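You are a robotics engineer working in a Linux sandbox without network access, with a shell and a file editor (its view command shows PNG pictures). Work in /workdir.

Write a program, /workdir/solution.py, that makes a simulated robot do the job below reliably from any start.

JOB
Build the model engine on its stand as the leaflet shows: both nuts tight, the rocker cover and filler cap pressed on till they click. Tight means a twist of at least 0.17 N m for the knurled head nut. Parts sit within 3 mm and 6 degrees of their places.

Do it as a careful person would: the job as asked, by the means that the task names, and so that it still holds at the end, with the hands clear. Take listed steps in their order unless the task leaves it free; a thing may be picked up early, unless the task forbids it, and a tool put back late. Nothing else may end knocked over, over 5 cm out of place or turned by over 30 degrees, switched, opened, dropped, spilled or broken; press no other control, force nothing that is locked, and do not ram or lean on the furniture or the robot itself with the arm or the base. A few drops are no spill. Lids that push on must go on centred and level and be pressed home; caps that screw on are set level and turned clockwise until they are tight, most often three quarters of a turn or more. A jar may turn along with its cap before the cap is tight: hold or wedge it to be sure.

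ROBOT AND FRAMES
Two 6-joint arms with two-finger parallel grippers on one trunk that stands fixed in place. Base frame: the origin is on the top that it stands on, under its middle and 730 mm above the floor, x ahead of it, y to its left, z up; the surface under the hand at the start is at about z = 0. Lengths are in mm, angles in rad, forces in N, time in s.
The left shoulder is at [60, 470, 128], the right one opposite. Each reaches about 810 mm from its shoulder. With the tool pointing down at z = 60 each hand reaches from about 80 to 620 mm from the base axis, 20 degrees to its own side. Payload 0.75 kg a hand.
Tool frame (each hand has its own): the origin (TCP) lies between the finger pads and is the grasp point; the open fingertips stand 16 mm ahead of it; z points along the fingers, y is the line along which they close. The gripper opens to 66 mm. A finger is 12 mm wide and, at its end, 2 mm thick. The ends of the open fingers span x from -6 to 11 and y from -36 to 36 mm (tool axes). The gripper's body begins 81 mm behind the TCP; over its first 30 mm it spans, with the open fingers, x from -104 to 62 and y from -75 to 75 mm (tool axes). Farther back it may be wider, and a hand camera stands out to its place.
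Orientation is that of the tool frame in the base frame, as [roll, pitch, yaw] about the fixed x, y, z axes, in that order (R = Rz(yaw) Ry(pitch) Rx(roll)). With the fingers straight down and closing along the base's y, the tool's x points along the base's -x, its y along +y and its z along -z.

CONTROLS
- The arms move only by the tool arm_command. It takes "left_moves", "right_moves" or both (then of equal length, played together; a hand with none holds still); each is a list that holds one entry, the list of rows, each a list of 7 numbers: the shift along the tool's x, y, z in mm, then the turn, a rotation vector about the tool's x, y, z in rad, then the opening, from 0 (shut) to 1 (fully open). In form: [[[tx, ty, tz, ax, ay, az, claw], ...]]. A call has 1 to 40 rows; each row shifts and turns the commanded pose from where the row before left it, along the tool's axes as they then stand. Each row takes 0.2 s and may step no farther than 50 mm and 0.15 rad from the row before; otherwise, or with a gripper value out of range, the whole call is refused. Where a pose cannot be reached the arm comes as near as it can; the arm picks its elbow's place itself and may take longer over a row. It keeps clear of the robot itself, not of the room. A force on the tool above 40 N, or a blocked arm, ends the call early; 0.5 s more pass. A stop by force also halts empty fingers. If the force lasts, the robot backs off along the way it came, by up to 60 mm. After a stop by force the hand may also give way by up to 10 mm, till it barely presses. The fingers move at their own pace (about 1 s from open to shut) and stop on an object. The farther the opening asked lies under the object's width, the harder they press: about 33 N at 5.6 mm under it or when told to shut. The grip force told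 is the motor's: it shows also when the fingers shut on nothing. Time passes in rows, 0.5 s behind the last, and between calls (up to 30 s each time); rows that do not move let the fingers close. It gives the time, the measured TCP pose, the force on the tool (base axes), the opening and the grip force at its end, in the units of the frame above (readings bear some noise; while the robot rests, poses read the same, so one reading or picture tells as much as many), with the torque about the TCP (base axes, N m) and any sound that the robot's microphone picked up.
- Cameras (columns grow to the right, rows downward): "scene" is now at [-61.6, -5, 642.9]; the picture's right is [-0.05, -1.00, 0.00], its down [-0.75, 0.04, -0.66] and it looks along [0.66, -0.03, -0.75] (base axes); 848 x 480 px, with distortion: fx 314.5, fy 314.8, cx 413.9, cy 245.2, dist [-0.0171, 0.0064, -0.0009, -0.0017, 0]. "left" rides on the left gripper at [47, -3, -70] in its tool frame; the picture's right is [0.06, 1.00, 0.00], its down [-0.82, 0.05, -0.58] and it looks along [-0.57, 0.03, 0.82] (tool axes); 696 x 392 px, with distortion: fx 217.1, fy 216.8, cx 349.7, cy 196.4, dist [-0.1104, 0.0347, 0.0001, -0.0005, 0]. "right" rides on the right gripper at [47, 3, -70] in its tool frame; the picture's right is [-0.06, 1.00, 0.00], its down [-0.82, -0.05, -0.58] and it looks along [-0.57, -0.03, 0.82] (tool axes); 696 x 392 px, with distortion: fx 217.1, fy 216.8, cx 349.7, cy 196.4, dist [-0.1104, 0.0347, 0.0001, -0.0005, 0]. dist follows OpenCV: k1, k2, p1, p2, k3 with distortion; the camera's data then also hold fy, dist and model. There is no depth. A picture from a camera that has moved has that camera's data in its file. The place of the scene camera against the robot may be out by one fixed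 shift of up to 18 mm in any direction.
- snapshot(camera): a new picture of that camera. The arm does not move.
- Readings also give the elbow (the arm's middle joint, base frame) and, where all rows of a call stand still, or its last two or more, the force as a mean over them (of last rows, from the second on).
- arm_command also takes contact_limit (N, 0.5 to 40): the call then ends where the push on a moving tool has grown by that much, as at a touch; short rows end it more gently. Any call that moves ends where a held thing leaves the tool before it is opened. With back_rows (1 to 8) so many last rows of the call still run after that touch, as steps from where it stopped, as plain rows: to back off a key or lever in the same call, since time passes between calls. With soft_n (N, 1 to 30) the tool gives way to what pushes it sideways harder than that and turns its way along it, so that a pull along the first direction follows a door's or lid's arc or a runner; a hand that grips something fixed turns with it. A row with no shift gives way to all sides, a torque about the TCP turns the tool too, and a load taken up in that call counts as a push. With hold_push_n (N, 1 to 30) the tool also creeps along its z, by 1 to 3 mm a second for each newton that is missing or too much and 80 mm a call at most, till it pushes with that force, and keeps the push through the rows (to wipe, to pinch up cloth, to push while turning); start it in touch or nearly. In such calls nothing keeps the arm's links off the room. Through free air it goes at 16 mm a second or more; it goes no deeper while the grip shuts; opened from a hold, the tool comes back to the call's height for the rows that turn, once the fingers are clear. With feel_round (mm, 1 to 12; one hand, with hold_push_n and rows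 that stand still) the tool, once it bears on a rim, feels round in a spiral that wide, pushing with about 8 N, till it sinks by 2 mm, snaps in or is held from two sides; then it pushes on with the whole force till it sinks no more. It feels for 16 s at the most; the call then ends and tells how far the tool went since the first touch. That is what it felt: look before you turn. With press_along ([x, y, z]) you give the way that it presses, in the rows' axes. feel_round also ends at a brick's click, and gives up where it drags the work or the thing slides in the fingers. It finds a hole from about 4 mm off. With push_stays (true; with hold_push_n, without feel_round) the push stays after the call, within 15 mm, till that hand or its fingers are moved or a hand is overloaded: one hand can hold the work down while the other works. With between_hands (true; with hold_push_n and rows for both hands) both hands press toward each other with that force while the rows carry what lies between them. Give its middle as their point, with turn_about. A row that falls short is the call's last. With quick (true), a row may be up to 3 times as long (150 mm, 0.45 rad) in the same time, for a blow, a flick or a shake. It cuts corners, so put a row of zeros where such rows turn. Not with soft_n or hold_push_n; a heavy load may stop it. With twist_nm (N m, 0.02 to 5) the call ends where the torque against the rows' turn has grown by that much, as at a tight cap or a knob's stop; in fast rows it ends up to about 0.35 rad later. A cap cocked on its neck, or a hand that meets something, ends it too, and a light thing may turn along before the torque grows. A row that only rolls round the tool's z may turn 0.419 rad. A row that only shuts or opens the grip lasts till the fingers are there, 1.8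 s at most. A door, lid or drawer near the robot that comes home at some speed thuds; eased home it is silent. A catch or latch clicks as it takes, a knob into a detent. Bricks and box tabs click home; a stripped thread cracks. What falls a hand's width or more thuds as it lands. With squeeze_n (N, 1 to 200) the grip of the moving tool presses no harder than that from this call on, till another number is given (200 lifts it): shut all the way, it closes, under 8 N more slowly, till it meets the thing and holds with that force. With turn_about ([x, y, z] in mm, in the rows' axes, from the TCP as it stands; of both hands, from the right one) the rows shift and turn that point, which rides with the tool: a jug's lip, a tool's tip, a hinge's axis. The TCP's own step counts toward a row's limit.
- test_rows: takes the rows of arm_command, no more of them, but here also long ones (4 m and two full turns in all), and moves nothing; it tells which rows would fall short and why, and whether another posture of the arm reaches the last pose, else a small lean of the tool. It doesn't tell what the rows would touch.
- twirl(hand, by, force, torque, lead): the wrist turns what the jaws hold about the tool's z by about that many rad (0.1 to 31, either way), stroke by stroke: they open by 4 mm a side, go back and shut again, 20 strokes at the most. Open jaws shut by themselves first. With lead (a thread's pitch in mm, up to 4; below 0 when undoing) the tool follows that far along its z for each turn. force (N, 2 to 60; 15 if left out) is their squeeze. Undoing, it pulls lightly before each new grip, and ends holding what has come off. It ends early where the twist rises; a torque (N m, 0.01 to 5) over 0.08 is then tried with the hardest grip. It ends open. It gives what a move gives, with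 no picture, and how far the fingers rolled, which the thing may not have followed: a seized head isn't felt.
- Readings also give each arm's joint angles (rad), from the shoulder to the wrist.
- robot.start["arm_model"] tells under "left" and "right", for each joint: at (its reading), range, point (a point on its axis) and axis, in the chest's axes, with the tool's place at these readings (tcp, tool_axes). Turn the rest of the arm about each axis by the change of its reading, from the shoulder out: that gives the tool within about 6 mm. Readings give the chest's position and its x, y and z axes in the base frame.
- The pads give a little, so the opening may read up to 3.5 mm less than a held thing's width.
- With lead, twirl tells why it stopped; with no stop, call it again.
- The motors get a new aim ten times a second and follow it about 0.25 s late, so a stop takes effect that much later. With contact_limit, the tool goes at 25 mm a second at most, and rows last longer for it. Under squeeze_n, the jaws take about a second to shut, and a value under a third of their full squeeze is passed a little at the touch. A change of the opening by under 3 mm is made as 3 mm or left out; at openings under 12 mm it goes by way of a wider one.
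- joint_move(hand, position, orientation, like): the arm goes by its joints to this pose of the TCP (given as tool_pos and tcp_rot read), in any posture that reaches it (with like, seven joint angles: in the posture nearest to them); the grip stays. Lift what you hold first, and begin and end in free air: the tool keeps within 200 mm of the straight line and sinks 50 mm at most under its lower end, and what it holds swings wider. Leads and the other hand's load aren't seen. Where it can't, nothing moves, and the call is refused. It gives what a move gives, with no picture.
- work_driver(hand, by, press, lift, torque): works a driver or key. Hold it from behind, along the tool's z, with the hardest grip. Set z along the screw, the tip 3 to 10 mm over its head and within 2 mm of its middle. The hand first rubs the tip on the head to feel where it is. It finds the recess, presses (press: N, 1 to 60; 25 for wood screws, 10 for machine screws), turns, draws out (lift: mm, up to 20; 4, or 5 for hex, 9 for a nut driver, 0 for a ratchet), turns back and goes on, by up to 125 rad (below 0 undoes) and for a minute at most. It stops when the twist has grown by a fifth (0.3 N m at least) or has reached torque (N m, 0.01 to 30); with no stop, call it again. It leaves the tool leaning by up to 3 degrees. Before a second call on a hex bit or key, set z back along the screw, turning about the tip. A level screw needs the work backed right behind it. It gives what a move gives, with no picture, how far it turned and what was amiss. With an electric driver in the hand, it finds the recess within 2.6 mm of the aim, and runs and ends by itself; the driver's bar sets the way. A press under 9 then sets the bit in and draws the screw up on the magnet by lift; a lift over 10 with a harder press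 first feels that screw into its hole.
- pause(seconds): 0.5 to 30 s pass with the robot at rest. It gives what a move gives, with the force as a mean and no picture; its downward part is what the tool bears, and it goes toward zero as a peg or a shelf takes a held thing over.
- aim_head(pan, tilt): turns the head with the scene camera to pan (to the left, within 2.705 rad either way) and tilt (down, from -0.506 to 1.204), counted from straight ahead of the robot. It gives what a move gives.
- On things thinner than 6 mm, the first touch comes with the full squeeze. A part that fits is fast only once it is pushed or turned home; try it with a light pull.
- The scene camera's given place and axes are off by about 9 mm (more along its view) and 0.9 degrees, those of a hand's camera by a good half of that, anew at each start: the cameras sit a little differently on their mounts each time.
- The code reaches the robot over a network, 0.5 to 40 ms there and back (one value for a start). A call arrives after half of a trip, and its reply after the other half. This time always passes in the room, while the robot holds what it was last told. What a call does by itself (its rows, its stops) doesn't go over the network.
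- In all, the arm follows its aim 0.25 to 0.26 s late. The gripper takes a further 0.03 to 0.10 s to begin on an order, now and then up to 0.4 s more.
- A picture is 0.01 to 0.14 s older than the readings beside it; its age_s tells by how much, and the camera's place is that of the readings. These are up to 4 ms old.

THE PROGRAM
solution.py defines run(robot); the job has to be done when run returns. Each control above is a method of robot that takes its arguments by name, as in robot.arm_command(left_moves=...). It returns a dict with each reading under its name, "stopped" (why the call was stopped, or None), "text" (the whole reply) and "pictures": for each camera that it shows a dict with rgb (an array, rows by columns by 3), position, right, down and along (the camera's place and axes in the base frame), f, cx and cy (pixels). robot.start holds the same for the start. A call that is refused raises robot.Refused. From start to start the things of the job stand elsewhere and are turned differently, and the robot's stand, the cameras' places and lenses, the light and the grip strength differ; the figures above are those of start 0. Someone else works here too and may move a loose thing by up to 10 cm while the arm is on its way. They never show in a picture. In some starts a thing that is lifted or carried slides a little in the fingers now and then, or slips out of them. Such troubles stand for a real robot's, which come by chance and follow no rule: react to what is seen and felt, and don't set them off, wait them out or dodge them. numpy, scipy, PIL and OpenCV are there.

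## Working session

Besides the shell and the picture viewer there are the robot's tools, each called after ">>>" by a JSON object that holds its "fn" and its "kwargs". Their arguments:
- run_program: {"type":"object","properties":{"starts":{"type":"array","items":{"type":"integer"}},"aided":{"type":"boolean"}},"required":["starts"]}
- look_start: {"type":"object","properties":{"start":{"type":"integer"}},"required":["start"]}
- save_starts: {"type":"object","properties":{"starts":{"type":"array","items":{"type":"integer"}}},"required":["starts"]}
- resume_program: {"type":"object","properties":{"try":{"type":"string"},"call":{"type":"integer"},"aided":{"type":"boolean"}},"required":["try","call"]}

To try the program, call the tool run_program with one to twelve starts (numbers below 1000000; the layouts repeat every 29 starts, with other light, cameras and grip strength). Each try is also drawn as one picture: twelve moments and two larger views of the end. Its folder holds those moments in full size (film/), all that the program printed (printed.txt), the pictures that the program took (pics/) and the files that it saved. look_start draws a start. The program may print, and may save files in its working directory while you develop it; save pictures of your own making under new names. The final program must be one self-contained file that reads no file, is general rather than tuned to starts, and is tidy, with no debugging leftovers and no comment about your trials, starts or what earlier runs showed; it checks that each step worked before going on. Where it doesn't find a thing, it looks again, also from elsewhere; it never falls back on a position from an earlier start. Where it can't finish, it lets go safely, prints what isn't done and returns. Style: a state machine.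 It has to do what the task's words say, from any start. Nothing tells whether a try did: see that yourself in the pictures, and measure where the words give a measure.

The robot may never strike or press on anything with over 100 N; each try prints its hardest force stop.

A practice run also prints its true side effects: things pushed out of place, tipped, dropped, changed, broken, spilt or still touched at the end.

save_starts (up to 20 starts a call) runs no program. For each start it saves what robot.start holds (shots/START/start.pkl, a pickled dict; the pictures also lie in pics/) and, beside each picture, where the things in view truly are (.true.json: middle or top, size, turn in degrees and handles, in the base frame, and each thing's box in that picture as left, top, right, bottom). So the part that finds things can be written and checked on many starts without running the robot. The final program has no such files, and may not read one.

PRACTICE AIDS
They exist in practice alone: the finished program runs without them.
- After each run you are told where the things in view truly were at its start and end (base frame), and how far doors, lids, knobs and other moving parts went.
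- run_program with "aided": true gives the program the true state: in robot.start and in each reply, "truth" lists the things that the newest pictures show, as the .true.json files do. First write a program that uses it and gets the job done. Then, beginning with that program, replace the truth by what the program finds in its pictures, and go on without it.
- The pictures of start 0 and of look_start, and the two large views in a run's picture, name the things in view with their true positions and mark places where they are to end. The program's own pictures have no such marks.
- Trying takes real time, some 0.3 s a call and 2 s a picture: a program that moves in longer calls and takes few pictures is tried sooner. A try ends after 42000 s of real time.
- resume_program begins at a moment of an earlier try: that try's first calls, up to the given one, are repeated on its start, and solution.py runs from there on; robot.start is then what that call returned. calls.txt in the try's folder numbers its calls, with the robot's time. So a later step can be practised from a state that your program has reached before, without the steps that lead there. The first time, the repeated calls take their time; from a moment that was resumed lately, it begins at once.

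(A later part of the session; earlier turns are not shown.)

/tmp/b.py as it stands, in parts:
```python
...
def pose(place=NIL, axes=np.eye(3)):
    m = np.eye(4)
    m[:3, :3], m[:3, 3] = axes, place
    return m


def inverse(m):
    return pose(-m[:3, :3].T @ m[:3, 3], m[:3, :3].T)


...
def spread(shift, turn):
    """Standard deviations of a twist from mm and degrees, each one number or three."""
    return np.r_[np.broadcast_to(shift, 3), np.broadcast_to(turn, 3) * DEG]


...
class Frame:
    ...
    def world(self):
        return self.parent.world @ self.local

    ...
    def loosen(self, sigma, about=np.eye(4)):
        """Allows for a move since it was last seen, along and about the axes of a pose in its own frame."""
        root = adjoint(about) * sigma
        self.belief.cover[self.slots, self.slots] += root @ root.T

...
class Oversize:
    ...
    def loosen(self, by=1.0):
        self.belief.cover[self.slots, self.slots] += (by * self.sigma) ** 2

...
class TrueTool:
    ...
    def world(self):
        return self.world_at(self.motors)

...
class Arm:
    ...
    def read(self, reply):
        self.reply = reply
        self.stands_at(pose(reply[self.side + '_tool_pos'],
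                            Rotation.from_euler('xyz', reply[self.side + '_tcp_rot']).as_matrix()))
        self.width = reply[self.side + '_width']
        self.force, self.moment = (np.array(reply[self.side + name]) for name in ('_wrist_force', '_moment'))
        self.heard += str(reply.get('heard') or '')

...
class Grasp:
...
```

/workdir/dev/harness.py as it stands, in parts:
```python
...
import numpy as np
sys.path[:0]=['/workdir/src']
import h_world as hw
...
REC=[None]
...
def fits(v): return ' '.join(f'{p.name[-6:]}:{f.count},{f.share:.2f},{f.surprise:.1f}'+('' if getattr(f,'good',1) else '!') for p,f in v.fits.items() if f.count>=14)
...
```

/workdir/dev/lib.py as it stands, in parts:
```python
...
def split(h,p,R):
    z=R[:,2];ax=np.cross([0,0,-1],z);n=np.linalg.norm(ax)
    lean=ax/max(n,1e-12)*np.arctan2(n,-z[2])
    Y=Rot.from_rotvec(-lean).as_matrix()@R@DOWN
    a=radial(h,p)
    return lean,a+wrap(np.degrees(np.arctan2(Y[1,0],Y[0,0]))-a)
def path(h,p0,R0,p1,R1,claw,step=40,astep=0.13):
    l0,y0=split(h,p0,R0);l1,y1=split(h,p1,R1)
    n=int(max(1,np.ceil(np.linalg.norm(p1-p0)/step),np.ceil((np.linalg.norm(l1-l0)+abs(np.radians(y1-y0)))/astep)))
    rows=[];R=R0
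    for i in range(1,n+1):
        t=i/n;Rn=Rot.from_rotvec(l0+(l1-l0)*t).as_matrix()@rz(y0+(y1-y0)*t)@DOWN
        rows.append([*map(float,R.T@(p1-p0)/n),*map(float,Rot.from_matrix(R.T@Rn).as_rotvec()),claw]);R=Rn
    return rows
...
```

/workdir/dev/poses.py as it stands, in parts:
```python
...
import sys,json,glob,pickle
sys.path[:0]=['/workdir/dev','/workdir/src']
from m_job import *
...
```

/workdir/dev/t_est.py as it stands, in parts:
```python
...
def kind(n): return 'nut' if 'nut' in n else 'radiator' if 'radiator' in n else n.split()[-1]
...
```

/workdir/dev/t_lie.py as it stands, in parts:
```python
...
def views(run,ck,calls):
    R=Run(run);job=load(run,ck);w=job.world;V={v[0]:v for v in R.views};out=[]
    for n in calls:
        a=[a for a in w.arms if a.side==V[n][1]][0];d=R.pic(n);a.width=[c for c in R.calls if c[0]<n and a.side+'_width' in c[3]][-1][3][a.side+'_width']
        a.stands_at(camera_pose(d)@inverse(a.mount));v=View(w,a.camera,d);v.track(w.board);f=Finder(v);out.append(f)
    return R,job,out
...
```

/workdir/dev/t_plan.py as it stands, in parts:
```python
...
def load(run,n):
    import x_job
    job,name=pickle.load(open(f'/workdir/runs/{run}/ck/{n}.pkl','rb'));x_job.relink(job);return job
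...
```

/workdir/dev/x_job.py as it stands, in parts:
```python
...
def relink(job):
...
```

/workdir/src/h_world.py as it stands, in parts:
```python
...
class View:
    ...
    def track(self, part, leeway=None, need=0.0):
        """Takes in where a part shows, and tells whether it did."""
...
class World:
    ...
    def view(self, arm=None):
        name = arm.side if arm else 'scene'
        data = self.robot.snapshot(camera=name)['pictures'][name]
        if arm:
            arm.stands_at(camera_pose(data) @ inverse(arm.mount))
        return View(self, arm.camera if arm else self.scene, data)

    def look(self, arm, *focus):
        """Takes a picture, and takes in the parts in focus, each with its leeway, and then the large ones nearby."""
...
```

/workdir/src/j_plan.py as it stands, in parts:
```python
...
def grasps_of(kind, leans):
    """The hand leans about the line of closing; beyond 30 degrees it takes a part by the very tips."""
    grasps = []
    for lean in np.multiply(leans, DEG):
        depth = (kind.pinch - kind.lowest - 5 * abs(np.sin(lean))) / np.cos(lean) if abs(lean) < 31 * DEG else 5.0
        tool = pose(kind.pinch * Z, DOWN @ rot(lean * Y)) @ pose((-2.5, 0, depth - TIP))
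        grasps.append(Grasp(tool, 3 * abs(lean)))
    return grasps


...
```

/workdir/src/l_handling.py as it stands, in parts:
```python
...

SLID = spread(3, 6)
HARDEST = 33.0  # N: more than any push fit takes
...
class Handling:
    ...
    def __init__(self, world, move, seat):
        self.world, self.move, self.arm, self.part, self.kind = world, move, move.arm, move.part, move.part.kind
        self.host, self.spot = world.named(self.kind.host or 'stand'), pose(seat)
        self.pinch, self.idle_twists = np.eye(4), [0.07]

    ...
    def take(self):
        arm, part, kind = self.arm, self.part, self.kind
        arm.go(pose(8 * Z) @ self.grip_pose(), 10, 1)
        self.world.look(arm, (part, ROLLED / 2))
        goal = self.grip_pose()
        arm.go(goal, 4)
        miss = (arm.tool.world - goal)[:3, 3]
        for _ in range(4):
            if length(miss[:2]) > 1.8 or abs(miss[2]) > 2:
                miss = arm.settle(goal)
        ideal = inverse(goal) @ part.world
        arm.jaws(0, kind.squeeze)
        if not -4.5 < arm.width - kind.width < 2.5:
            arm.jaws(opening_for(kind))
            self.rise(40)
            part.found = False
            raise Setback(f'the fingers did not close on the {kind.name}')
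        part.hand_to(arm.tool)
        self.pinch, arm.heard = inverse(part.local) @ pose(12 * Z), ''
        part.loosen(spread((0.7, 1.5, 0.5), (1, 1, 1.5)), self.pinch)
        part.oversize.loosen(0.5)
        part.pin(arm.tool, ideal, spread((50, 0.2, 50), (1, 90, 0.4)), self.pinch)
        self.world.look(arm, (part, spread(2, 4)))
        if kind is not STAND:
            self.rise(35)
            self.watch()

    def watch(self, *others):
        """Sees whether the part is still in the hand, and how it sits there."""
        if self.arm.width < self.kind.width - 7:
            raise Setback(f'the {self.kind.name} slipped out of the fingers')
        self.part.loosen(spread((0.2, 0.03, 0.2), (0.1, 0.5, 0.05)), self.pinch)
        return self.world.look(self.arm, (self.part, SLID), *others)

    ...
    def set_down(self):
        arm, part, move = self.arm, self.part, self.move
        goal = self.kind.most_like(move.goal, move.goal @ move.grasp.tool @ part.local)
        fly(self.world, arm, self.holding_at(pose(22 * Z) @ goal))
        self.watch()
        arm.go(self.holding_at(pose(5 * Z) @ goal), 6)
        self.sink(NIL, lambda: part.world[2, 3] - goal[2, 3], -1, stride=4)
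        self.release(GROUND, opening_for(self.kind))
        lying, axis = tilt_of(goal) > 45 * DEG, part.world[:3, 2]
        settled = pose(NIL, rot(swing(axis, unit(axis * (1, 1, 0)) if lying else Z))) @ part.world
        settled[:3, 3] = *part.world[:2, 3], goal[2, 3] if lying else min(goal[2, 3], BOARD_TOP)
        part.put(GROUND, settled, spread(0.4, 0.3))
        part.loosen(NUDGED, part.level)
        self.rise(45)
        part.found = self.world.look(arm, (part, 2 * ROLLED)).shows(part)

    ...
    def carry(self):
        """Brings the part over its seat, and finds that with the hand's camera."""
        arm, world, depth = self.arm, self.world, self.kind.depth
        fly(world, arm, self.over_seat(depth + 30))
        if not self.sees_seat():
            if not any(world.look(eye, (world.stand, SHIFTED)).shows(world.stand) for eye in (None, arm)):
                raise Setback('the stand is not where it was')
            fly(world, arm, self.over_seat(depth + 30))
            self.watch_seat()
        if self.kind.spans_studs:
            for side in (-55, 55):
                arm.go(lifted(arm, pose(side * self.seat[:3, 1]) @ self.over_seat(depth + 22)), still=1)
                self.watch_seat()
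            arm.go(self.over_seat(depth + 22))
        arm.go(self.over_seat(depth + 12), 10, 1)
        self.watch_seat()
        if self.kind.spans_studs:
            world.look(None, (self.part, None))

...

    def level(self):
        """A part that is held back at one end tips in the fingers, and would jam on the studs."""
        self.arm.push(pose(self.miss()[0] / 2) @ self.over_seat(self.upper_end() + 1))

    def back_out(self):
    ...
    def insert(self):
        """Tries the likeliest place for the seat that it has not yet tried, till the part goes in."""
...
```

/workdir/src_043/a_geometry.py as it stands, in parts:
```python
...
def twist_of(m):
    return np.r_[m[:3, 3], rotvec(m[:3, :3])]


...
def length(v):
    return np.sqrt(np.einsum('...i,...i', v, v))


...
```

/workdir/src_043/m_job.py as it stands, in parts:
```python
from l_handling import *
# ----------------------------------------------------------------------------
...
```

```bash
cd /workdir; for d in runs/050_*; do echo $d; dev/brief.sh $(basename $d) | grep -E "SEARCH|RIM|!!|END|Given|Error|CRASH|POP|force|head" | cut -c1-330; done
```

```text
runs/050_start202
++++++ SEARCH[27,t57]i+i+i+i+i+ii+i+i+i+i+
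[56] adiator l2.3 [30,30] aaa RIM-2.5 a RIM-1.1 a end -0.2 [1.3 -0.9] 0.4 |0.78
[462] head r0.7 [0,0] a t3.7/0.6 t0.3/0.9 t-1.8/0.9 t-5.4/0.9 t-8.1/0.9 end 0.7 [-0.7 -0.3] 1.1 |0.76
END 851 1027.0 2578 53
runs/050_start206
++++++ SEARCH[27,t58]i+i+i+i+i+i+i+ii+i+i+
[307] piston l1.8 [20,20] aaa RIM1.1 aa end 15.8 [0.1 0.] 0.1 |0.94
[354] gasket l1.7 [20,20] aa t3.1/10.5 RIM-7.7 aaa t5.2/1.1 t1.5/0.9 t-3.0/0.1 t-8.3/0.2 t-10.8/0.4 |0.83[0.5 0.4 1.9 -0.1 -0. -0. ]
[425] head r0.9 [0,0] aaa t3.6/0.0 t-3.2/1.0 t-8.5/1.3 end 0.7 [0.2 0.3] 0.8 |0.78
END 882 1073.2 2616 58
runs/050_start210
++++++ SEARCH[27,t56]i+i+i+i+i+i+i+i+i+i+
[472] head r0.9 [0,0] a t4.5/0.0 t-1.7/0.4 t-8.4/2.0 end 0.5 [-0. -0.2] 0.9 |0.74
END 868 1020.0 2631 59
runs/050_start211
++++++ SEARCH[27,t57]i+i+i+i+i+i+i+i+ii+iiiiii+
[601] head r0.9 [0,0] aa t3.8/0.0 t-2.3/0.2 t-7.2/0.2 end 0.1 [-0. 0.3] 0.1 |0.76
END 1008 1098.5 2920 59
runs/050_start231
++++++ SEARCH[27,t57]i+i+i+i+i+iii+i+i+i+i+
[60] adiator l2.3 [30,30] aa RIM-3.5 a RIM-3.4 aa end 5.7 [-5.9 -13.6] 1.4 RIM-4.2 a end 5.8 [-6.6 -11.] 1.4 RIM-4.4 a end 5.3 [-6.5 -12.2] 0.9 RIM-4.8 aa end 5.6 [-9.9 -16.9 -0.1] 1.5 RIM-4.6 aa end 5.8 [-3.3 -13.3] 1.0 RIM-4.5 aa end 5.4 [-6.4 -11.8 -0.1] 0.8 RIM-4.7 a end 6.0 [-5.9 -14.6 -0.1] 1.5 RIM-4.1 aa end 6.0 [-5.9 -15
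[746] piston l0.9 [1,0] aa RIM-3.5 aa end 15.1 [-0.3 -0.7] 0.2 |0.96
[918] gasket l1.2 [10,10]  THUD !!stopped in row 6 (left hand): the held thing left the tool; t RECOVER[931,t977] SEARCH[936,t982]+
[981] head r0.6 [0,0] aa t0.1/0.2 t-6.8/0.1 end 1.2 [0. -1.4] 0.1 |0.75
END 1361 1520.2 3786 77
runs/050_start235
++++++ SEARCH[27,t56]i+ii+i+ii+i+ii+i+i+ii+ii+
[406] head r0.9 [0,0] aaa t4.7/0.0 t-0.6/0.0 t-6.6/0.1 end 0.5 [0.8 -0.7] 0.2 |0.78
[453] nut r1.2 [10,10] aa RIM1.1 a end 6.5 [0.2 0.2] 0.0.,,.,.,.,.,.,.,, STOP[539] the torque grew by th, T0.12,0.21,0.22,0.3] |0.75
[716] ler cap r1.2 [10,10] aa RIM1.2 aa SNAP end -0.5 [0. -0.4] 0.1 |0.91
END 825 1058.5 2431 61
runs/050_start239
++++++ SEARCH[27,t56]i+i+i+ii+i+iiii+i+i+i+iiii+
[464] gasket l1.8 [20,20] aaa t11.9/0.4 RIM1.6 a t3.7/0.2 t0.1/0.9 t-6.6/1.1 t-11.1/3.5 t-16.0/1.5 |0.88
[535] head r0.9 [0,0] aa t4.1/0.5 t-3.8/0.0 t-11.0/0.0 end 0.9 [0.2 0.2] 0.3 |0.77
[577] nut r1.2 [10,10] aa RIM0.8 a RIM0.4 aaa end 6.2 [0.2 0.1] 0.0.,,.,.,.,.,.,,., STOP[679] the torque grew by th, T0.24,0.21,0.28,0.27] |0.74
END 968 1148.3 2676 69
runs/050_start240
++++++ SEARCH[27,t57]i+i+i+i+i+ii+i+i+ii+iii+
[640] head r0.9 [0,0] a t4.2/0.3 t-1.5/0.6 t-6.1/1.2 t-12.1/1.5 end 0.7 [1.5 -0.3] 0.8 |0.71
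END 1047 1080.2 2776 58
runs/050_start245
++++++ SEARCH[27,t57]i+i+i+i+i+i+i+i+i+i+
[569] head r0.9 [0,1] 
[582] head r0.9 [0,1] aaa t5.3/0.2 t1.1/0.1 t-1.5/0.0 t-7.2/0.1 end 0.1 [-0.5 0.5] 0.3 |0.76
END 1261 968.3 2750 49
runs/050_start260
++++++ SEARCH[27,t58]i+i+i+i+i+iii+i+i+i+i+i
[397] gasket l1.2 [10,10] aaaa t11.8/0.2 RIM1.3 aaa t1.9/2.2 t-1.6/2.4 t-4.0/3.2 t-0.3/0.4 t-3.8/2.8 t-3.8/1.6 t-6.5/1.8 t-7.8/1.8 t-11.5/2.0 |0.85[-0. 0.1 1.9 0.1 0.1 -0.2]
[485] head r0.6 [0,0] aa t4.3/0.6 t1.6/0.9 t-0.9/1.2 t-3.9/1.4 t-7.2/1.5 end 1.1 [-0.5 0.7] 1.5 |0.77
END 891 1127.3 2720 58
runs/050_start263
++++++ SEARCH[27,t57]i+i+i+i+i+i+i+ii+ii+i+
[658] head r0.9 [0,2] aaaa t4.3/0.2 t-1.1/0.0 t-6.5/0.2 end 0.1 [0.2 0.9] 0.3 |0.73
[1037] nut r0.8 [0,3]  SEARCH[1042,t901]i+
END 1368 1224.3 3792 65
runs/050_start266
++++++ SEARCH[27,t58]i+i+i+i+i+i+i+ii+ii+i+iii+
[503] head r0.9 [0,1] aaa t5.1/0.2 t-0.7/0.2 t-4.4/0.1 t-10.3/0.5 end 0.4 [-0.3 0.4] 0.5 |0.77
[991] t stack r0.5 [0,1] aaa RIM2.1 aa end 1.5 [0.2 0.4] 0.0 |0.63
END 1071 1106.7 2865 62
```

```bash
cd /workdir && dev/brief.sh 050_start231 | sed -n 2,4p | cut -c300-2600; awk '/PICK radiator/{f=1} f' runs/050_start231/log.txt | head -75 | sed -e 's/ \+/ /g' | cut -c1-190
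```

```text
.5 RIM-4.1 aa end 6.0 [-5.9 -15.4 -0.1] 1.4 RIM-4.2  !!the radiator would not go onto its seat RECOVER[254,t310]aaaa end 5.3 [-3.9 -9.3] 1.1 RIM-4.9 a end 5.7 [-4.6 -13.1 -0.1] 0.9 RIM-4.5 aa end 5.8 [-5.5 -14.3 -0.1] 1.2 RIM-4.5 aa end 6.1 [-3.1 -15.1] 1.5 RIM-4.1 a RIM-3.4 aa end 5.7 [-4.4 -8.7 -0.1] 1.0 RIM-4.4 aaaa end -2.6 [1.4 -9.6] 0.8 RIM-13.1 aa end 5.7 [-1.3 -9.8] 1.2 RIM-4.3 a end 6.3 [-4.1 -9.9] 0.7 RIM-4.0 aa end -3.0 [1.5 -9.7] 0.2 RIM-13.3  !!the radiator would not go onto its seat RECOVER[441,t487]aaaa end 3.8 [1.3 -8.7] 0.9 RIM-6.4 a end 4.3 [-1.2 -7.8] 1.0 RIM-5.7 aa end 4.2 [-4.5 -11.2 -0.1] 1.1 RIM-6.0 aa end 1.6 [-9.5 -27.2 -0.1] 4.8 RIM-16.5 aaaa end 1.2 [-4.6 -16.6] 0.9 RIM-9.1 aaaaa RIM-1.1 aaaaaa RIM-2.9 a end -2.3 [-0.3 -4.6] 1.0 |0.86


== [60] t=121 real=164 PICK radiator me [435.7 278.3 54.3] z9.3 y91.7 T0.1 | true [434.0, 274.0, 54.0] [9.0, 99.0] y-89.0 T0
 move radiator left cost 2.3 mounts True lean [30, 30] goal [ 219.4 -120.1 24.9] T0
 [63] look l diator:56,0.62,0.7 block:262,0.94,0.9 gasket:222,0.89,0.5
 [65] look l diator:56,0.69,1.2 block:246,0.92,1.3 gasket:214,0.94,0.5
 [67] look l diator:56,0.73,1.9 block:213,0.90,1.6 gasket:210,0.94,0.6
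 [70] look l diator:44,0.80,0.6 block:203,0.88,0.8 gasket:183,0.94,0.4
 [72] look l diator:25,0.86,2.0 block:262,0.92,0.4 gasket:203,0.92,0.3
== [72] t=135 real=181 INSERT radiator me [424.6 277.9 84. ] z39.4 y90.9 T7.8 | true [433.0, 274.0, 88.0] [43.0, 134.0] y-89.0 T0
 [74] look l diator:44,0.65,1.0 stand:255,0.70,0.2
 [76] look l diator:45,0.65,0.6 stand:264,0.74,0.1 cover:86,0.90,0.9
 [78] look l diator:45,0.66,0.3 stand:232,0.69,0.1 cover:90,0.91,0.6
 align [0. 0. 0.] [2.3 1.2 0. ] 0.4 6.1
 [80] look l diator:45,0.64,0.2 stand:252,0.74,0.3 cover:88,0.93,0.4
 align [0. 0. 0.] [ 0.3 -0.1 0. ] -0.2 4.6
 sink 10.6 F0 -> 7.1 [-1.7 -0.6 -0. ] [0.5 0.8 3.6] 0.4
 sink 3.0 F0 -> 7.1 [-2.1 -1.3 -0. ] [ 0.6 -1.5 3.9] 0.2
 sink 3.0 F2.5 -> 7.0 [-2.2 -1.4 -0. ] [ 2.1 -2.5 9.5] 0.3
 sink 3.0 F5.0 -> 7.0 [-2.2 -1.6 -0. ] [-0.4 2.2 9.1] 0.5
 [85] look l diator:45,0.65,0.2 stand:242,0.75,1.8 cover:86,0.90,2.2
 rim -3.5 [-1.1 -1.8 0. ] -> -3.5 [-1.1 -1.8 0. ] -1.6
 [87] look l diator:45,0.65,0.2 stand:257,0.72,0.5 cover:84,0.92,2.1
 [89] look l diator:45,0.62,0.1 stand:252,0.72,0.4 cover:89,0.92,1.4
 align [-0.5 0.2 0. ] [-0.2 0.8 -0. ] 0.2 4.2
 sink 10.2 F0 -> 6.9 [-1.2 -0.8 -0. ] [ 1.7 -1.1 3.7] 0.5
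 sink 3.0 F0 -> 6.9 [-2.7 -2.9 -0. ] [ 0.5 -2.3 3.3] 0.7
 sink 3.0 F2.5 -> 6.4 [-2.7 -2.9 -0. ] [-2.2 8.4 4.3] 0.2
 sink 3.0 F5.0 -> 6.6 [-2.7 -3.3 0. ] [ 1.9 -4.5 8.9] 0.5
 sink 3.0 F10.0 -> 6.4 [-2.8 -3.7 0. ] [ 0.6 3. 14.4] 0.5
 [95] look l diator:45,0.66,0.2 stand:263,0.74,1.7 cover:86,0.94,1.8
 rim -3.4 [-2. -3.8 0. ] -> -3.4 [-2. -3.8 0. ] -1.6
 [97] look l diator:45,0.68,0.1 stand:275,0.76,0.6 cover:82,0.94,2.3
 [99] look l diator:45,0.64,0.2 stand:254,0.74,0.4 cover:88,0.89,1.4
 align [-0.5 -0.5 0. ] [ 0.2 -0.8 0. ] 0.2 5.0
 [101] look l diator:45,0.61,0.1 stand:250,0.72,0.2 cover:88,0.95,1.0
 align [-0.5 -0.5 0. ] [-0.5 -0.6 -0. ] 0.1 2.9
 sink 8.9 F0 -> 6.7 [-1.1 -1.7 0. ] [ 1.1 -1.3 2.3] 0.3
 sink 3.0 F0 -> 6.6 [-2.8 -3.5 -0. ] [ 1.5 -3.2 3.7] 0.5
 sink 3.0 F2.5 -> 6.4 [-3. -3.6 -0. ] [-3.3 8.1 4.1] 0.4
 sink 3.0 F5.0 -> 6.3 [-3. -4.5 0. ] [ 0.9 0.3 10.8] 0.7
 sink 3.0 F10.0 -> 6.0 [-3.4 -5.1 0. ] [ 0.2 2.6 13.1] 0.7
 sink 11.0 F0 -> 6.3 [-5. -9.6 0. ] [ 1.8 -0.4 11. ] 1.1
 sink 6.0 F2.5 -> 6.2 [ -5. -10.2 0. ] [-2.4 8.9 4.9] 0.8
 sink 6.0 F5.0 -> 6.0 [ -4.9 -10.1 0. ] [-0.9 7.1 10.3] 0.8
 sink 5.0 F0 -> 6.2 [ -6.7 -12.6 0. ] [ 2.2 -2.9 9.1] 1.0
 sink 5.0 F2.5 -> 6.1 [ -6.5 -12.8 0. ] [-2.7 6.6 4.3] 0.9
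 sink 5.0 F5.0 -> 6.2 [ -6.5 -13.5 0. ] [-1.3 4.5 7.8] 0.8
 sink 5.0 F10.0 -> 5.4 [ -6.8 -13.5 0. ] [ 0.4 5.2 13.8] 1.0
 sink 5.0 F15.0 -> 5.5 [ -6.9 -13.7 0. ] [ 3.5 -4.1 21.4] 1.0
 sink 5.0 F20.0 -> 5.4 [ -7. -13.8 0. ] [ 0.5 2.7 22.3] 1.0
 sink 5.0 F25.0 -> 5.3 [ -7.1 -13.7 0. ] [ 0.7 1.1 27.2] 1.1
 [117] look l diator:45,0.58,0.3 stand:273,0.78,1.9 cover:78,0.92,4.2
 end 5.7 [ -5.9 -13.6 0. ] 1.4
 [118] look l diator:45,0.56,0.2 stand:273,0.76,1.2 cover:78,0.91,0.6
 rim -4.2 [ -5.9 -13.7 0. ] -> -4.2 [ -5.9 -13.7 0. ] -1.6
 [120] look l diator:45,0.63,0.4 stand:307,0.75,0.9 cover:74,0.91,3.3
 [122] look l diator:47,0.71,0.2 stand:227,0.73,0.8 cover:90,0.90,2.2
 align [1. 0.5 0. ] [1.1 1. 0. ] 0.1 4.6
 sink 10.6 F0 -> 6.3 [-1.7 -1.3 -0. ] [-1.6 2.9 4.7] 0.9
 sink 11.3 F0 -> 6.5 [-3.8 -6. -0. ] [ 1.5 -0.8 12.1] 1.3
 sink 6.0 F2.5 -> 6.2 [-3.8 -6.6 -0. ] [-2.3 8.9 5.2] 0.9
 sink 6.0 F5.0 -> 5.9 [-4. -6.8 -0. ] [-0.5 5. 10.9] 0.9
 sink 5.0 F0 -> 6.3 [-5.5 -9.4 -0. ] [-0.3 -0.2 5.4] 0.6
 sink 5.0 F2.5 -> 6.1 [ -5.5 -10.1 -0. ] [-2.6 8.6 5.7] 0.5
 sink 5.0 F5.0 -> 5.9 [ -5.7 -10.7 -0. ] [-0.1 2.2 12.2] 0.7
 sink 5.0 F10.0 -> 5.7 [ -5.9 -10.8 -0. ] [-0.8 3.8 16.2] 0.8
 sink 5.0 F15.0 -> 5.6 [ -5.9 -10.9 -0. ] [ 0. 3.5 19.9] 0.8
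 sink 5.0 F20.0 -> 5.6 [ -5.9 -11. -0. ] [ 0.2 0.9 22.9] 0.8
 sink 5.0 F25.0 -> 5.5 [ -6. -11. -0.] [ 0.9 0.4 27. ] 0.8
 [134] look l diator:47,0.65,0.9 stand:271,0.76,1.4 cover:79,0.93,3.4
 end 5.8 [ -6.6 -11. -0. ] 1.4
 [135] look l diator:46,0.66,0.6 stand:271,0.77,1.1 cover:79,0.90,0.4
 rim -4.4 [ -7.2 -10.7 -0. ] -> -4.4 [ -7.2 -10.7 -0. ] -1.6
 [137] look l diator:47,0.69,0.3 stand:294,0.77,1.2 cover:76,0.94,3.3
 [139] look l diator:47,0.69,0.4 stand:254,0.73,0.9 cover:89,0.95,2.1
 align [ 0.8 -1. 0. ] [ 0.6 -0.7 0. ] 0.2 3.0
```

```bash
cd /workdir && python3 dev/ov.py 050_start231 67 70 72 80; grep -n -A16 "def radiator_shape" src/c_kit.py; sed -n 1,128p src/b_shape.py
```

```text
156:def radiator_shape():
157-    s = Shape()
158-    tank, core = (-6.7, 6.7, -28, 28), (-6.1, 6.1, -27.1, 27.1)
159-    s.box(*tank, 73.5, 86.5)
160-    s.drum(0, 0, 4, 85, 90)
161-    s.rectangle(*tank, 86.5, (6, 22), YELLOW, 'far', 2)
162-    s.rectangle(*tank, 73.5, (6, 22), YELLOW, 'foot', 2)
163-    s.uprights(*tank, 74.5, 85.5, 4, YELLOW, 2)
164-    s.box(*core, 0, 75)
165-    s.uprights(*core, 13, 73.5, 16, ANY)
166-    s.rectangle(*core, 12, (4, 16), BLUE, 'foot')
167-    s.box(*tank, 1, 11)
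168-    s.rectangle(*tank, 0, (4, 16), YELLOW, 'foot', 2)
169-    s.patch(lattice([0], (-22, -11, 11, 22), [86.5]), Z, BRASS)
170-    return s
171-
172-
from a_geometry import *
# ----------------------------------------------------------------------------
# Shapes: the edges by which a part is found in a picture, and its bulk
# ----------------------------------------------------------------------------

LIGHT, DARK, RED, YELLOW, BLUE, NOT_GREEN, ANY = range(7)
INKS = np.array([[.33, .33, .33], [-.33, -.33, -.33], [1, -1, 0], [.5, .5, -1], [-1, 0, 1], [.7, -.9, .7],
                 [.33, .33, .33]])
GREY, SCARLET, COPPER, BROWN, BRASS, NAVY = np.array(
    [[0, 0, 0], [24, -12, -12], [17, -3, -14], [8, -2, -6], [14, 7, -21], [-16, -3, 19]]) / 100


class Shape:
    """Edge points run anticlockwise round a face, which has more of their ink than what lies outside.

    A point counts where its face is turned to the camera and its back face is not.
    An edge with a radius is the outline of a rod or a rounded corner about that line.
    """

    def __init__(self):
        self.rows, self.paints = np.zeros((0, 15)), np.zeros((0, 9))
        self.boxes, self.drums, self.ribs = [], [], None

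    def points(self, places, tangents, ink, face=NIL, back=NIL, radius=0.0):
        rows = np.zeros((len(places), 15))
        rows[:, 0:3], rows[:, 3:6], rows[:, 6:9], rows[:, 9:12] = places, tangents, face, back
        rows[:, 12:] = radius, ink, len(self.rows)
        self.rows = np.vstack([self.rows, rows])

    def line(self, a, b, count, ink, **how):
        a, b = np.array(a, float), np.array(b, float)
        self.points(a + np.outer(np.linspace(0, 1, count + 2)[1:-1], b - a), unit(b - a), ink, **how)

    def circle(self, x, y, z, r, count, ink, which='top', radius=0.0):
        """A level circle: on a 'top' or 'under' face, the outline of a 'far' rim or a 'foot', a 'band' round it,
        or the band at its upper 'end' while the top is turned away."""
        out, sign = ring(count), 1 if which in ('top', 'far') else -1
        places, tangents = (x, y, z - sign * radius) + out * (r - radius), cross(Z, out)
        if which in ('top', 'under'):
            self.points(places, sign * tangents, ink, sign * Z)
        elif which in ('band', 'end'):
            self.points(places, tangents, ink, out, Z * (which == 'end'))
        else:
            self.points(places, sign * tangents, ink, sign * Z, out, radius)
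            self.points(places, -sign * tangents, ink, out, sign * Z, radius)

    def patch(self, places, normals, tint):
        """Points of its surface that have a tint."""
        self.paints = np.vstack([self.paints, np.hstack(np.broadcast_arrays(places, normals, tint))])

    def sleeve(self, heights, r, tint):
        for z in heights:
            self.patch(z * Z + r * ring(12), ring(12), tint)

    def rod(self, x, y, z0, z1, r, count, ink):
        self.line((x, y, z0), (x, y, z1), count, ink, radius=r)
        self.line((x, y, z1), (x, y, z0), count, ink, radius=r)

    def rectangle(self, x0, x1, y0, y1, z, counts, ink, which='top', radius=0.0):
        """A level rectangle, of the same three kinds as a circle."""
        z += radius if which == 'foot' else -radius
        x0, x1, y0, y1 = x0 + radius, x1 - radius, y0 + radius, y1 - radius
        corners = [(x0, y0, z), (x1, y0, z), (x1, y1, z), (x0, y1, z)]
        for i, out in enumerate((-Y, X, Y, -X)):
            a, b = corners[i], corners[(i + 1) % 4]
            if which == 'foot':
                self.line(a, b, counts[i % 2], ink, face=out, radius=radius)
            else:
                self.line(a, b, counts[i % 2], ink, face=Z, back=out if which == 'far' else NIL, radius=radius)

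    def uprights(self, x0, x1, y0, y1, z0, z1, count, ink, radius=0.0):
        """The upright edges of a box, where they are its outline."""
        x0, x1, y0, y1 = x0 + radius, x1 - radius, y0 + radius, y1 - radius
        sides = (-X, -Y, X, Y, -X)
        for i, (x, y) in enumerate([(x0, y0), (x1, y0), (x1, y1), (x0, y1)]):
            self.line((x, y, z0), (x, y, z1), count, ink, face=sides[i], back=sides[i + 1], radius=radius)
            self.line((x, y, z1), (x, y, z0), count, ink, face=sides[i + 1], back=sides[i], radius=radius)

    def box(self, x0, x1, y0, y1, z0, z1):
        self.boxes.append(np.array([[x0, y0, z0], [x1, y1, z1]], float))

    def drum(self, x, y, r, z0, z1):
        self.drums.append((x, y, r, z0, z1))

    def pieces(self):
        """The corners of each convex piece of its bulk."""
        return ([lattice(*box.T) for box in self.boxes]
                + [np.vstack([(x, y, z) + r * ring(16) for z in (z0, z1)]) for x, y, r, z0, z1 in self.drums])

    @cached_property
    def corners(self):
        return np.vstack(self.pieces())

    def filling(self, spacing):
        """Points throughout its bulk."""
        points = [lattice(*(np.linspace(a, b, int((b - a) / spacing) + 2) for a, b in box.T)) for box in self.boxes]
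        for corners in self.pieces()[len(self.boxes):]:
            middle = corners.mean(0)
            points += [corners, middle + (corners - middle) * (0.5, 0.5, 1), middle + (corners - middle) * (1, 1, 0.3)]
        return np.vstack(points)

    def edges(self, eye):
        """The edge points as seen from the eye, and which of them are turned to it."""
        places, tangents, radius = self.rows[:, 0:3], self.rows[:, 3:6], self.rows[:, 12:13]
        view = eye - places
        across = view - tangents * (view * tangents).sum(1)[:, None]
        sine = np.minimum(radius / length(across)[:, None], 1)
        out = unit(cross(tangents, across)) * np.sqrt(1 - sine ** 2) + unit(across) * sine
        face, back = ((unit(view) * self.rows[:, i:i + 3]).sum(1) for i in (6, 9))
        shown = ((face > 0.05) | ~self.rows[:, 6:9].any(1)) & (back <= 0.05) & (length(across) > 0.2 * length(view))
        return places + radius * out, shown

    def hides(self, points, eye, grow):
        """Which points lie behind or in this shape's bulk, grown by a margin."""
        ray = eye - points
        ray[np.abs(ray) < 1e-9] = 1e-9
        hidden = np.zeros(len(points), bool)
        for low, high in self.boxes:
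            t0, t1 = (low - grow - points) / ray, (high + grow - points) / ray
            hidden |= np.maximum(np.minimum(t0, t1).max(1), 0) < np.minimum(np.maximum(t0, t1).min(1), 1)
        for x, y, r, z0, z1 in self.drums:
            off = points[:, :2] - (x, y)
            a, b = (ray[:, :2] ** 2).sum(1), (off * ray[:, :2]).sum(1)
            root = np.sqrt(np.maximum(b * b - a * ((off * off).sum(1) - (r + grow) ** 2), 0))
            t0, t1 = (z0 - grow - points[:, 2]) / ray[:, 2], (z1 + grow - points[:, 2]) / ray[:, 2]
            enter = np.maximum(np.maximum((-b - root) / a, np.minimum(t0, t1)), 0)
            hidden |= enter < np.minimum(np.minimum((root - b) / a, np.maximum(t0, t1)), 1)
        return hidden
```

View /workdir/pics/a.png

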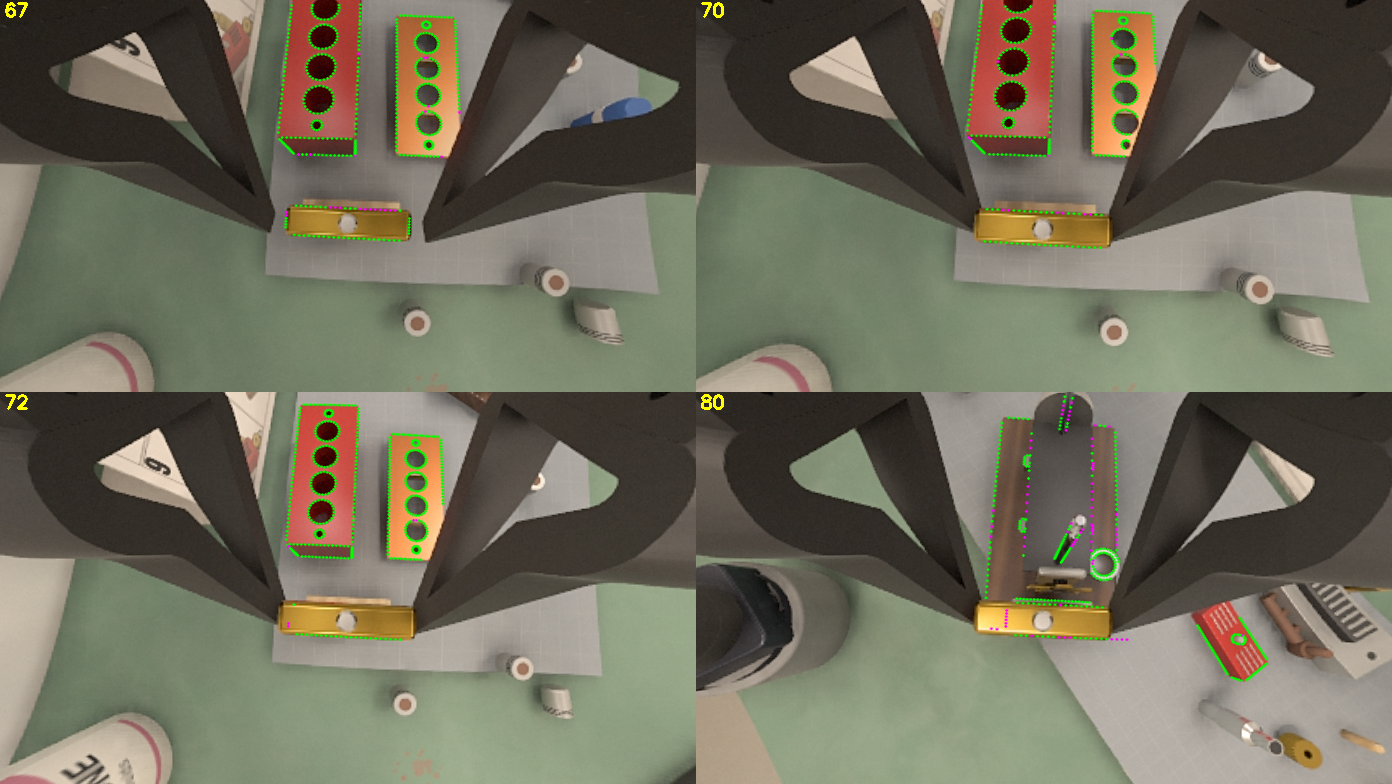

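```bash
cd /workdir && cat > dev/t_lean.py <<'E'
from t_plan import *
import glob,re,collections,subprocess
D=collections.defaultdict(list)
for f in sorted(glob.glob('/workdir/runs/0[45][012]_*/log.txt')+glob.glob('/workdir/runs/03[5-9]_*/log.txt')+[g for a in sys.argv[1:] for g in glob.glob(f'/workdir/runs/{a}_*/log.txt')]):
    run=f.split('/')[-2];T=open(f).read()
    for m in re.finditer(r'== \[(\d+)\][^\n]* INSERT ([a-z ]+?) me[^\n]*\n(.*?)(?=\n==)',T,re.S):
        try: job=load(run,int(m[1]))
        except Exception as e: continue
        h=job.handling;g=h.move.grasp.tool;eye=(g@h.arm.mount)[:3,3]-h.kind.pinch*Z
        ang=round(np.arctan2(abs(eye[0]),eye[2])/DEG/10)*10
        D[m[2],ang].append(m[3].count(' rim '))
for k in sorted(D): print(k,len(D[k]),'rims',[x for x in D[k] if x])
E
OMP_NUM_THREADS=1 python3 dev/t_lean.py
```

```text
('air cleaner', 20) 1 rims []
('air cleaner', 30) 27 rims [1]
('air cleaner', 40) 19 rims []
('air cleaner', 50) 2 rims []
('block', 0) 9 rims [4, 10, 10]
('block', 10) 40 rims [1, 10, 10, 10, 10]
('block', 20) 6 rims []
('block', 30) 6 rims []
('block', 40) 1 rims [5]
('block', 50) 2 rims []
('block', 60) 2 rims [2]
('exhaust stack', 30) 39 rims [1, 1]
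('exhaust stack', 40) 9 rims []
('exhaust stack', 50) 2 rims []
('filler cap', 30) 40 rims [1, 10, 10, 4, 1]
('filler cap', 40) 8 rims [1]
('filler cap', 50) 1 rims [1]
('gasket', 0) 5 rims [1]
('gasket', 10) 2 rims [1]
('gasket', 20) 1 rims []
('gasket', 30) 3 rims []
('gasket', 40) 10 rims [1, 1]
('gasket', 50) 29 rims [5, 1, 1, 3, 1, 1, 1, 1]
('gasket', 60) 3 rims []
('head', 20) 4 rims []
('head', 30) 48 rims [1, 1]
('head', 40) 2 rims []
('head', 50) 1 rims []
('nut', 30) 60 rims [1, 3, 1, 4]
('nut', 40) 37 rims [1, 1, 1, 2, 1, 2]
('nut', 50) 9 rims [2, 1]
('nut', 60) 1 rims []
('oil filter', 0) 1 rims []
('oil filter', 10) 22 rims [1, 1]
('oil filter', 20) 10 rims []
('oil filter', 30) 4 rims []
('oil filter', 40) 13 rims []
('oil filter', 50) 4 rims []
('oil filter', 60) 8 rims []
('piston', 0) 5 rims []
('piston', 10) 2 rims []
('piston', 20) 5 rims []
('piston', 30) 94 rims [1]
('piston', 40) 78 rims [1, 1]
('piston', 50) 53 rims [1, 2, 1, 1, 1, 1]
('piston', 60) 9 rims [1]
('radiator', 0) 8 rims [2, 10, 10, 7]
('radiator', 30) 35 rims [1]
('radiator', 40) 1 rims []
('radiator', 60) 1 rims [2]
('radiator', 70) 14 rims [2]
('rocker cover', 0) 2 rims [4]
('rocker cover', 10) 2 rims [4, 4]
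('rocker cover', 30) 46 rims [4, 4, 4, 1]
('rocker cover', 40) 7 rims [4, 4]
('rocker cover', 50) 1 rims []
```

```bash
cd /workdir && sed -i "s/D\[m\[2\],ang\].append(m\[3\].count(' rim '))/D[m[2],ang].append(m[3].count(' rim ')>1 and f\"{run[1:3]}_{run[9:]}:{m[3].count(' rim ')}\")/" dev/t_lean.py && OMP_NUM_THREADS=1 python3 dev/t_lean.py | grep -v '\[\]'
```

```text
('block', 0) 9 rims ['38_122:4', '42_153:10', '42_153:10']
('block', 10) 40 rims ['42_153:10', '42_153:10', '42_153:10', '42_153:10']
('block', 40) 1 rims ['40_140:5']
('block', 60) 2 rims ['36_127:2']
('filler cap', 30) 40 rims ['39_121:10', '39_121:10', '40_124:4']
('gasket', 50) 29 rims ['36_123:5', '40_133:3']
('nut', 30) 60 rims ['40_125:3', '42_168:4']
('nut', 40) 37 rims ['41_127:2', '50_239:2']
('nut', 50) 9 rims ['39_132:2']
('piston', 50) 53 rims ['36_127:2']
('radiator', 0) 8 rims ['50_202:2', '50_231:10', '50_231:10', '50_231:7']
('radiator', 60) 1 rims ['40_140:2']
('radiator', 70) 14 rims ['37_122:2']
('rocker cover', 0) 2 rims ['42_152:4']
('rocker cover', 10) 2 rims ['42_152:4', '42_152:4']
('rocker cover', 30) 46 rims ['40_125:4', '40_125:4', '40_125:4']
('rocker cover', 40) 7 rims ['42_152:4', '42_152:4']
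```

```bash
cd /workdir && cp -r src src_050 && cat > /tmp/e.py <<'E'
import sys;sys.path.insert(0,'/workdir/dev');from sub import *
sub('h_world','''    def level(self):
        """The axes in which it has leeway: level ones while it rests on the table."""
        return pose(self.kind.height / 2 * Z, self.world[:3, :3].T) if self.parent is GROUND else np.eye(4)
''','''    def pivot(self):
        """The axes in which it has leeway: those of the fingertips that hold it, or level ones on the table."""
        if self.held:
            return inverse(self.local) @ pose(12 * Z)
        return pose(self.kind.height / 2 * Z, self.world[:3, :3].T) if self.parent is GROUND else np.eye(4)
''')
sub('h_world','part.level','part.pivot',0)
sub('l_handling','part.level)','part.pivot)',0)
sub('l_handling','SLID = spread(3, 6)','SLID = spread((3.5, 0.4, 3), (1.5, 8, 1.5))')
sub('l_handling',"self.pinch, self.idle_twists = np.eye(4), [0.07]","self.idle_twists = [0.07]")
sub('l_handling',"self.pinch, arm.heard = inverse(part.local) @ pose(12 * Z), ''","arm.heard = ''")
sub('l_handling',"(1, 1, 1.5)), self.pinch)","(1, 1, 1.5)), part.pivot)")
sub('l_handling',"(1, 90, 0.4)), self.pinch)","(1, 90, 0.4)), part.pivot)")
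sub('l_handling',"self.world.look(arm, (part, spread(2, 4)))","self.world.look(arm, (part, 0.7 * SLID))")
sub('l_handling',"(0.1, 0.5, 0.05)), self.pinch)","(0.1, 0.5, 0.05)), self.part.pivot)")
sub('l_handling','''        if self.kind.spans_studs:
            world.look(None, (self.part, None))''','''        if self.kind.ways != ROUND and self.host is world.stand:
            world.look(None, (self.part, None))''')
sub('j_plan','''        grasps.append(Grasp(tool, 3 * abs(lean)))''','''        seen_end_on = kind.height > 50 and 15 * DEG < lean < 45 * DEG
        grasps.append(Grasp(tool, 3 * abs(lean) + 2 * seen_end_on))''')
E
python3 /tmp/e.py; grep -n "pinch" src/l_handling.py src/m_job.py; cat > dev/t_held.py <<'E'
# t_held.py SRC OUT runs... : replays the looks while a part is held, and saves the in-hand poses
import sys,json,glob,pickle,re
sys.path[:0]=['/workdir/dev',sys.argv[1]]
from m_job import *
import m_job,harness,x_job
from PIL import Image
def data(f): return dict(json.load(open(f[:-3]+'json')),rgb=np.array(Image.open(f).convert('RGB')))
import io,contextlib
out={}
for R in sys.argv[3:]:
    L=[l.split() for l in open(R+'/calls.txt')];snaps=[int(l[0]) for l in L if l[-1]=='snapshot']
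    F=sorted((f for f in glob.glob(R+'/pics/*.png') if '/000_' not in f),key=lambda f:int(f.split('/')[-1].split('_')[0]));F=dict(zip(snaps[::-1],F[::-1]))
    class Fake:
        n=0;views=[]
        def snapshot(s,camera): return {'pictures':{camera:data(F[s.n])}}
    r=harness.REC[0]=Fake();T=open(R+'/log.txt').read()
    for m in re.finditer(r'== \[(\d+)\][^\n]* INSERT ([a-z ]+?) me[^\n]*\n(.*?)(?=\n== \[(\d+))',T,re.S):
        try: job,_=pickle.load(open(f'{R}/ck/{m[1]}.pkl','rb'))
        except FileNotFoundError: continue
        x_job.relink(job);h=job.handling
        for r.n in [n for n in sorted(F) if int(m[1])<n<=int(m[4]) and h.arm.side in F[n]][:25]:
            with contextlib.redirect_stdout(io.StringIO()):
                h.part.loosen(spread((0.2, 0.03, 0.2), (0.1, 0.5, 0.05)), inverse(h.part.local)@pose(12*Z))
                v=job.world.view(h.arm);v.track(h.part,SLID)
            f=v.fits[h.part];out[R[-12:],r.n]=(m[2],inverse(h.part.local),f.count,f.share,f.surprise);Fake.views.clear()
pickle.dump(out,open(sys.argv[2],'wb'));print(m_job.__file__,len(out))
E
sed -i "s#sys.path\[:0\]=\['/workdir/src'\]#sys.path.append('/workdir/src')#" dev/harness.py
export OMP_NUM_THREADS=1; time (python3 dev/t_held.py /workdir/src_050 /tmp/old.pkl runs/050_* runs/041_* runs/040_* > /tmp/o1 2>&1 & python3 dev/t_held.py /workdir/src /tmp/new.pkl runs/050_* runs/041_* runs/040_* >/tmp/o2 2>&1; wait); tail -3 /tmp/o1 /tmp/o2
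```

```text
real	2m31.581s
user	4m45.769s
sys	0m2.983s
tail: option used in invalid context -- 3
```

```bash
cd /workdir && tail -n 3 /tmp/o1; tail -n 3 /tmp/o2; cat > /tmp/c.py <<'E'
import sys,pickle;sys.path.insert(0,'/workdir/src')
from a_geometry import *
np.set_printoptions(suppress=True,precision=1)
A,B=(pickle.load(open(f'/tmp/{n}.pkl','rb')) for n in('old','new'));last=None
for k in A:
    a,b=A[k],B[k];d=twist_of(a[1]@inverse(b[1]))
    if length(d[:3])>0.7 or abs(a[3]-b[3])>0.08:
        if last!=(k[0],a[0]) or abs(a[3]-b[3])>0.1: print(k,a[0],'old %d %.2f %.1f'%a[2:],'new %d %.2f %.1f'%b[2:],d*(1,1,1,57,57,57))
        last=(k[0],a[0])
E
python3 /tmp/c.py | head -60
```

```text
/workdir/src_050/m_job.py 3578
/workdir/src/m_job.py 3578
('050_start231', 85) radiator old 45 0.80 0.4 new 45 0.65 0.2 [ 0.   0.  -0.6 -2.  -0.  -0.2]
('050_start231', 508) radiator old 47 0.55 0.3 new 47 0.67 3.8 [-5.8  1.1 -9.3 -0.   4.6  0.4]
('050_start231', 512) radiator old 47 0.56 0.2 new 47 0.68 0.4 [-2.4 -0.3 -9.3 -0.9  2.2 -0.2]
('050_start240', 972) exhaust stack old 58 0.60 0.8 new 55 0.77 1.2 [ 2.9  2.2  0.8  2.7 -3.7 -0.1]
('050_start260', 78) radiator old 44 0.85 1.7 new 42 0.88 1.6 [ 1.2 -0.  -0.3  0.8 -0.8 -0. ]
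('050_start266', 1015) exhaust stack old 59 0.72 4.6 new 60 0.69 0.7 [-1.2  0.  -0.1  0.   1.5  0. ]
('050_start266', 1061) air cleaner old 46 0.65 0.6 new 45 0.54 0.4 [ 0.9  0.4 -1.1  1.4 -1.8  0. ]
('041_start124', 970) exhaust stack old 52 0.58 0.9 new 50 0.82 1.9 [ 1.2  0.6  3.2  1.8 -3.9  0. ]
('041_start139', 803) exhaust stack old 54 0.57 0.4 new 53 0.70 1.3 [ 3.4  0.9  1.2  1.4 -4.2  0.2]
('041_start139', 805) exhaust stack old 54 0.58 0.3 new 55 0.69 0.6 [ 3.1  0.7  1.1  1.1 -4.   0.2]
('041_start155', 98) radiator old 40 0.77 4.2 new 33 0.64 1.7 [-10.3  -1.2   2.7  -0.6  10.8   2.7]
('041_start155', 598) gasket old 146 0.36 4.5 new 182 0.64 2.3 [ -0.7  -0.   -0.4  -2.7 -13.4  -0.6]
('041_start155', 600) gasket old 187 0.34 3.5 new 190 0.62 0.4 [ -0.6  -0.   -0.4  -2.8 -13.3  -0.6]
('041_start155', 603) gasket old 180 0.38 4.5 new 190 0.63 0.3 [ -0.5  -0.   -0.4  -2.8 -13.4  -0.6]
('040_start124', 887) filler cap old 17 0.74 1.2 new 15 0.64 0.2 [-0.1 -0.6 -0.4 -6.7  2.6  0. ]
('040_start124', 915) filler cap old 15 0.81 2.9 new 15 0.69 1.8 [ 0.1 -0.6  0.  -6.5 -1.6 -0.1]
('040_start124', 920) filler cap old 16 0.85 0.5 new 15 0.71 0.4 [ 0.2 -0.7 -0.1 -6.4 -1.5 -0.1]
('040_start138', 870) air cleaner old 51 0.66 0.2 new 53 0.56 0.2 [-0.2 -0.2  0.3 -0.5  0.7  0. ]
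('040_start138', 874) air cleaner old 51 0.66 0.1 new 53 0.51 0.1 [-0.  -0.3  0.4 -0.8  0.  -0. ]
```

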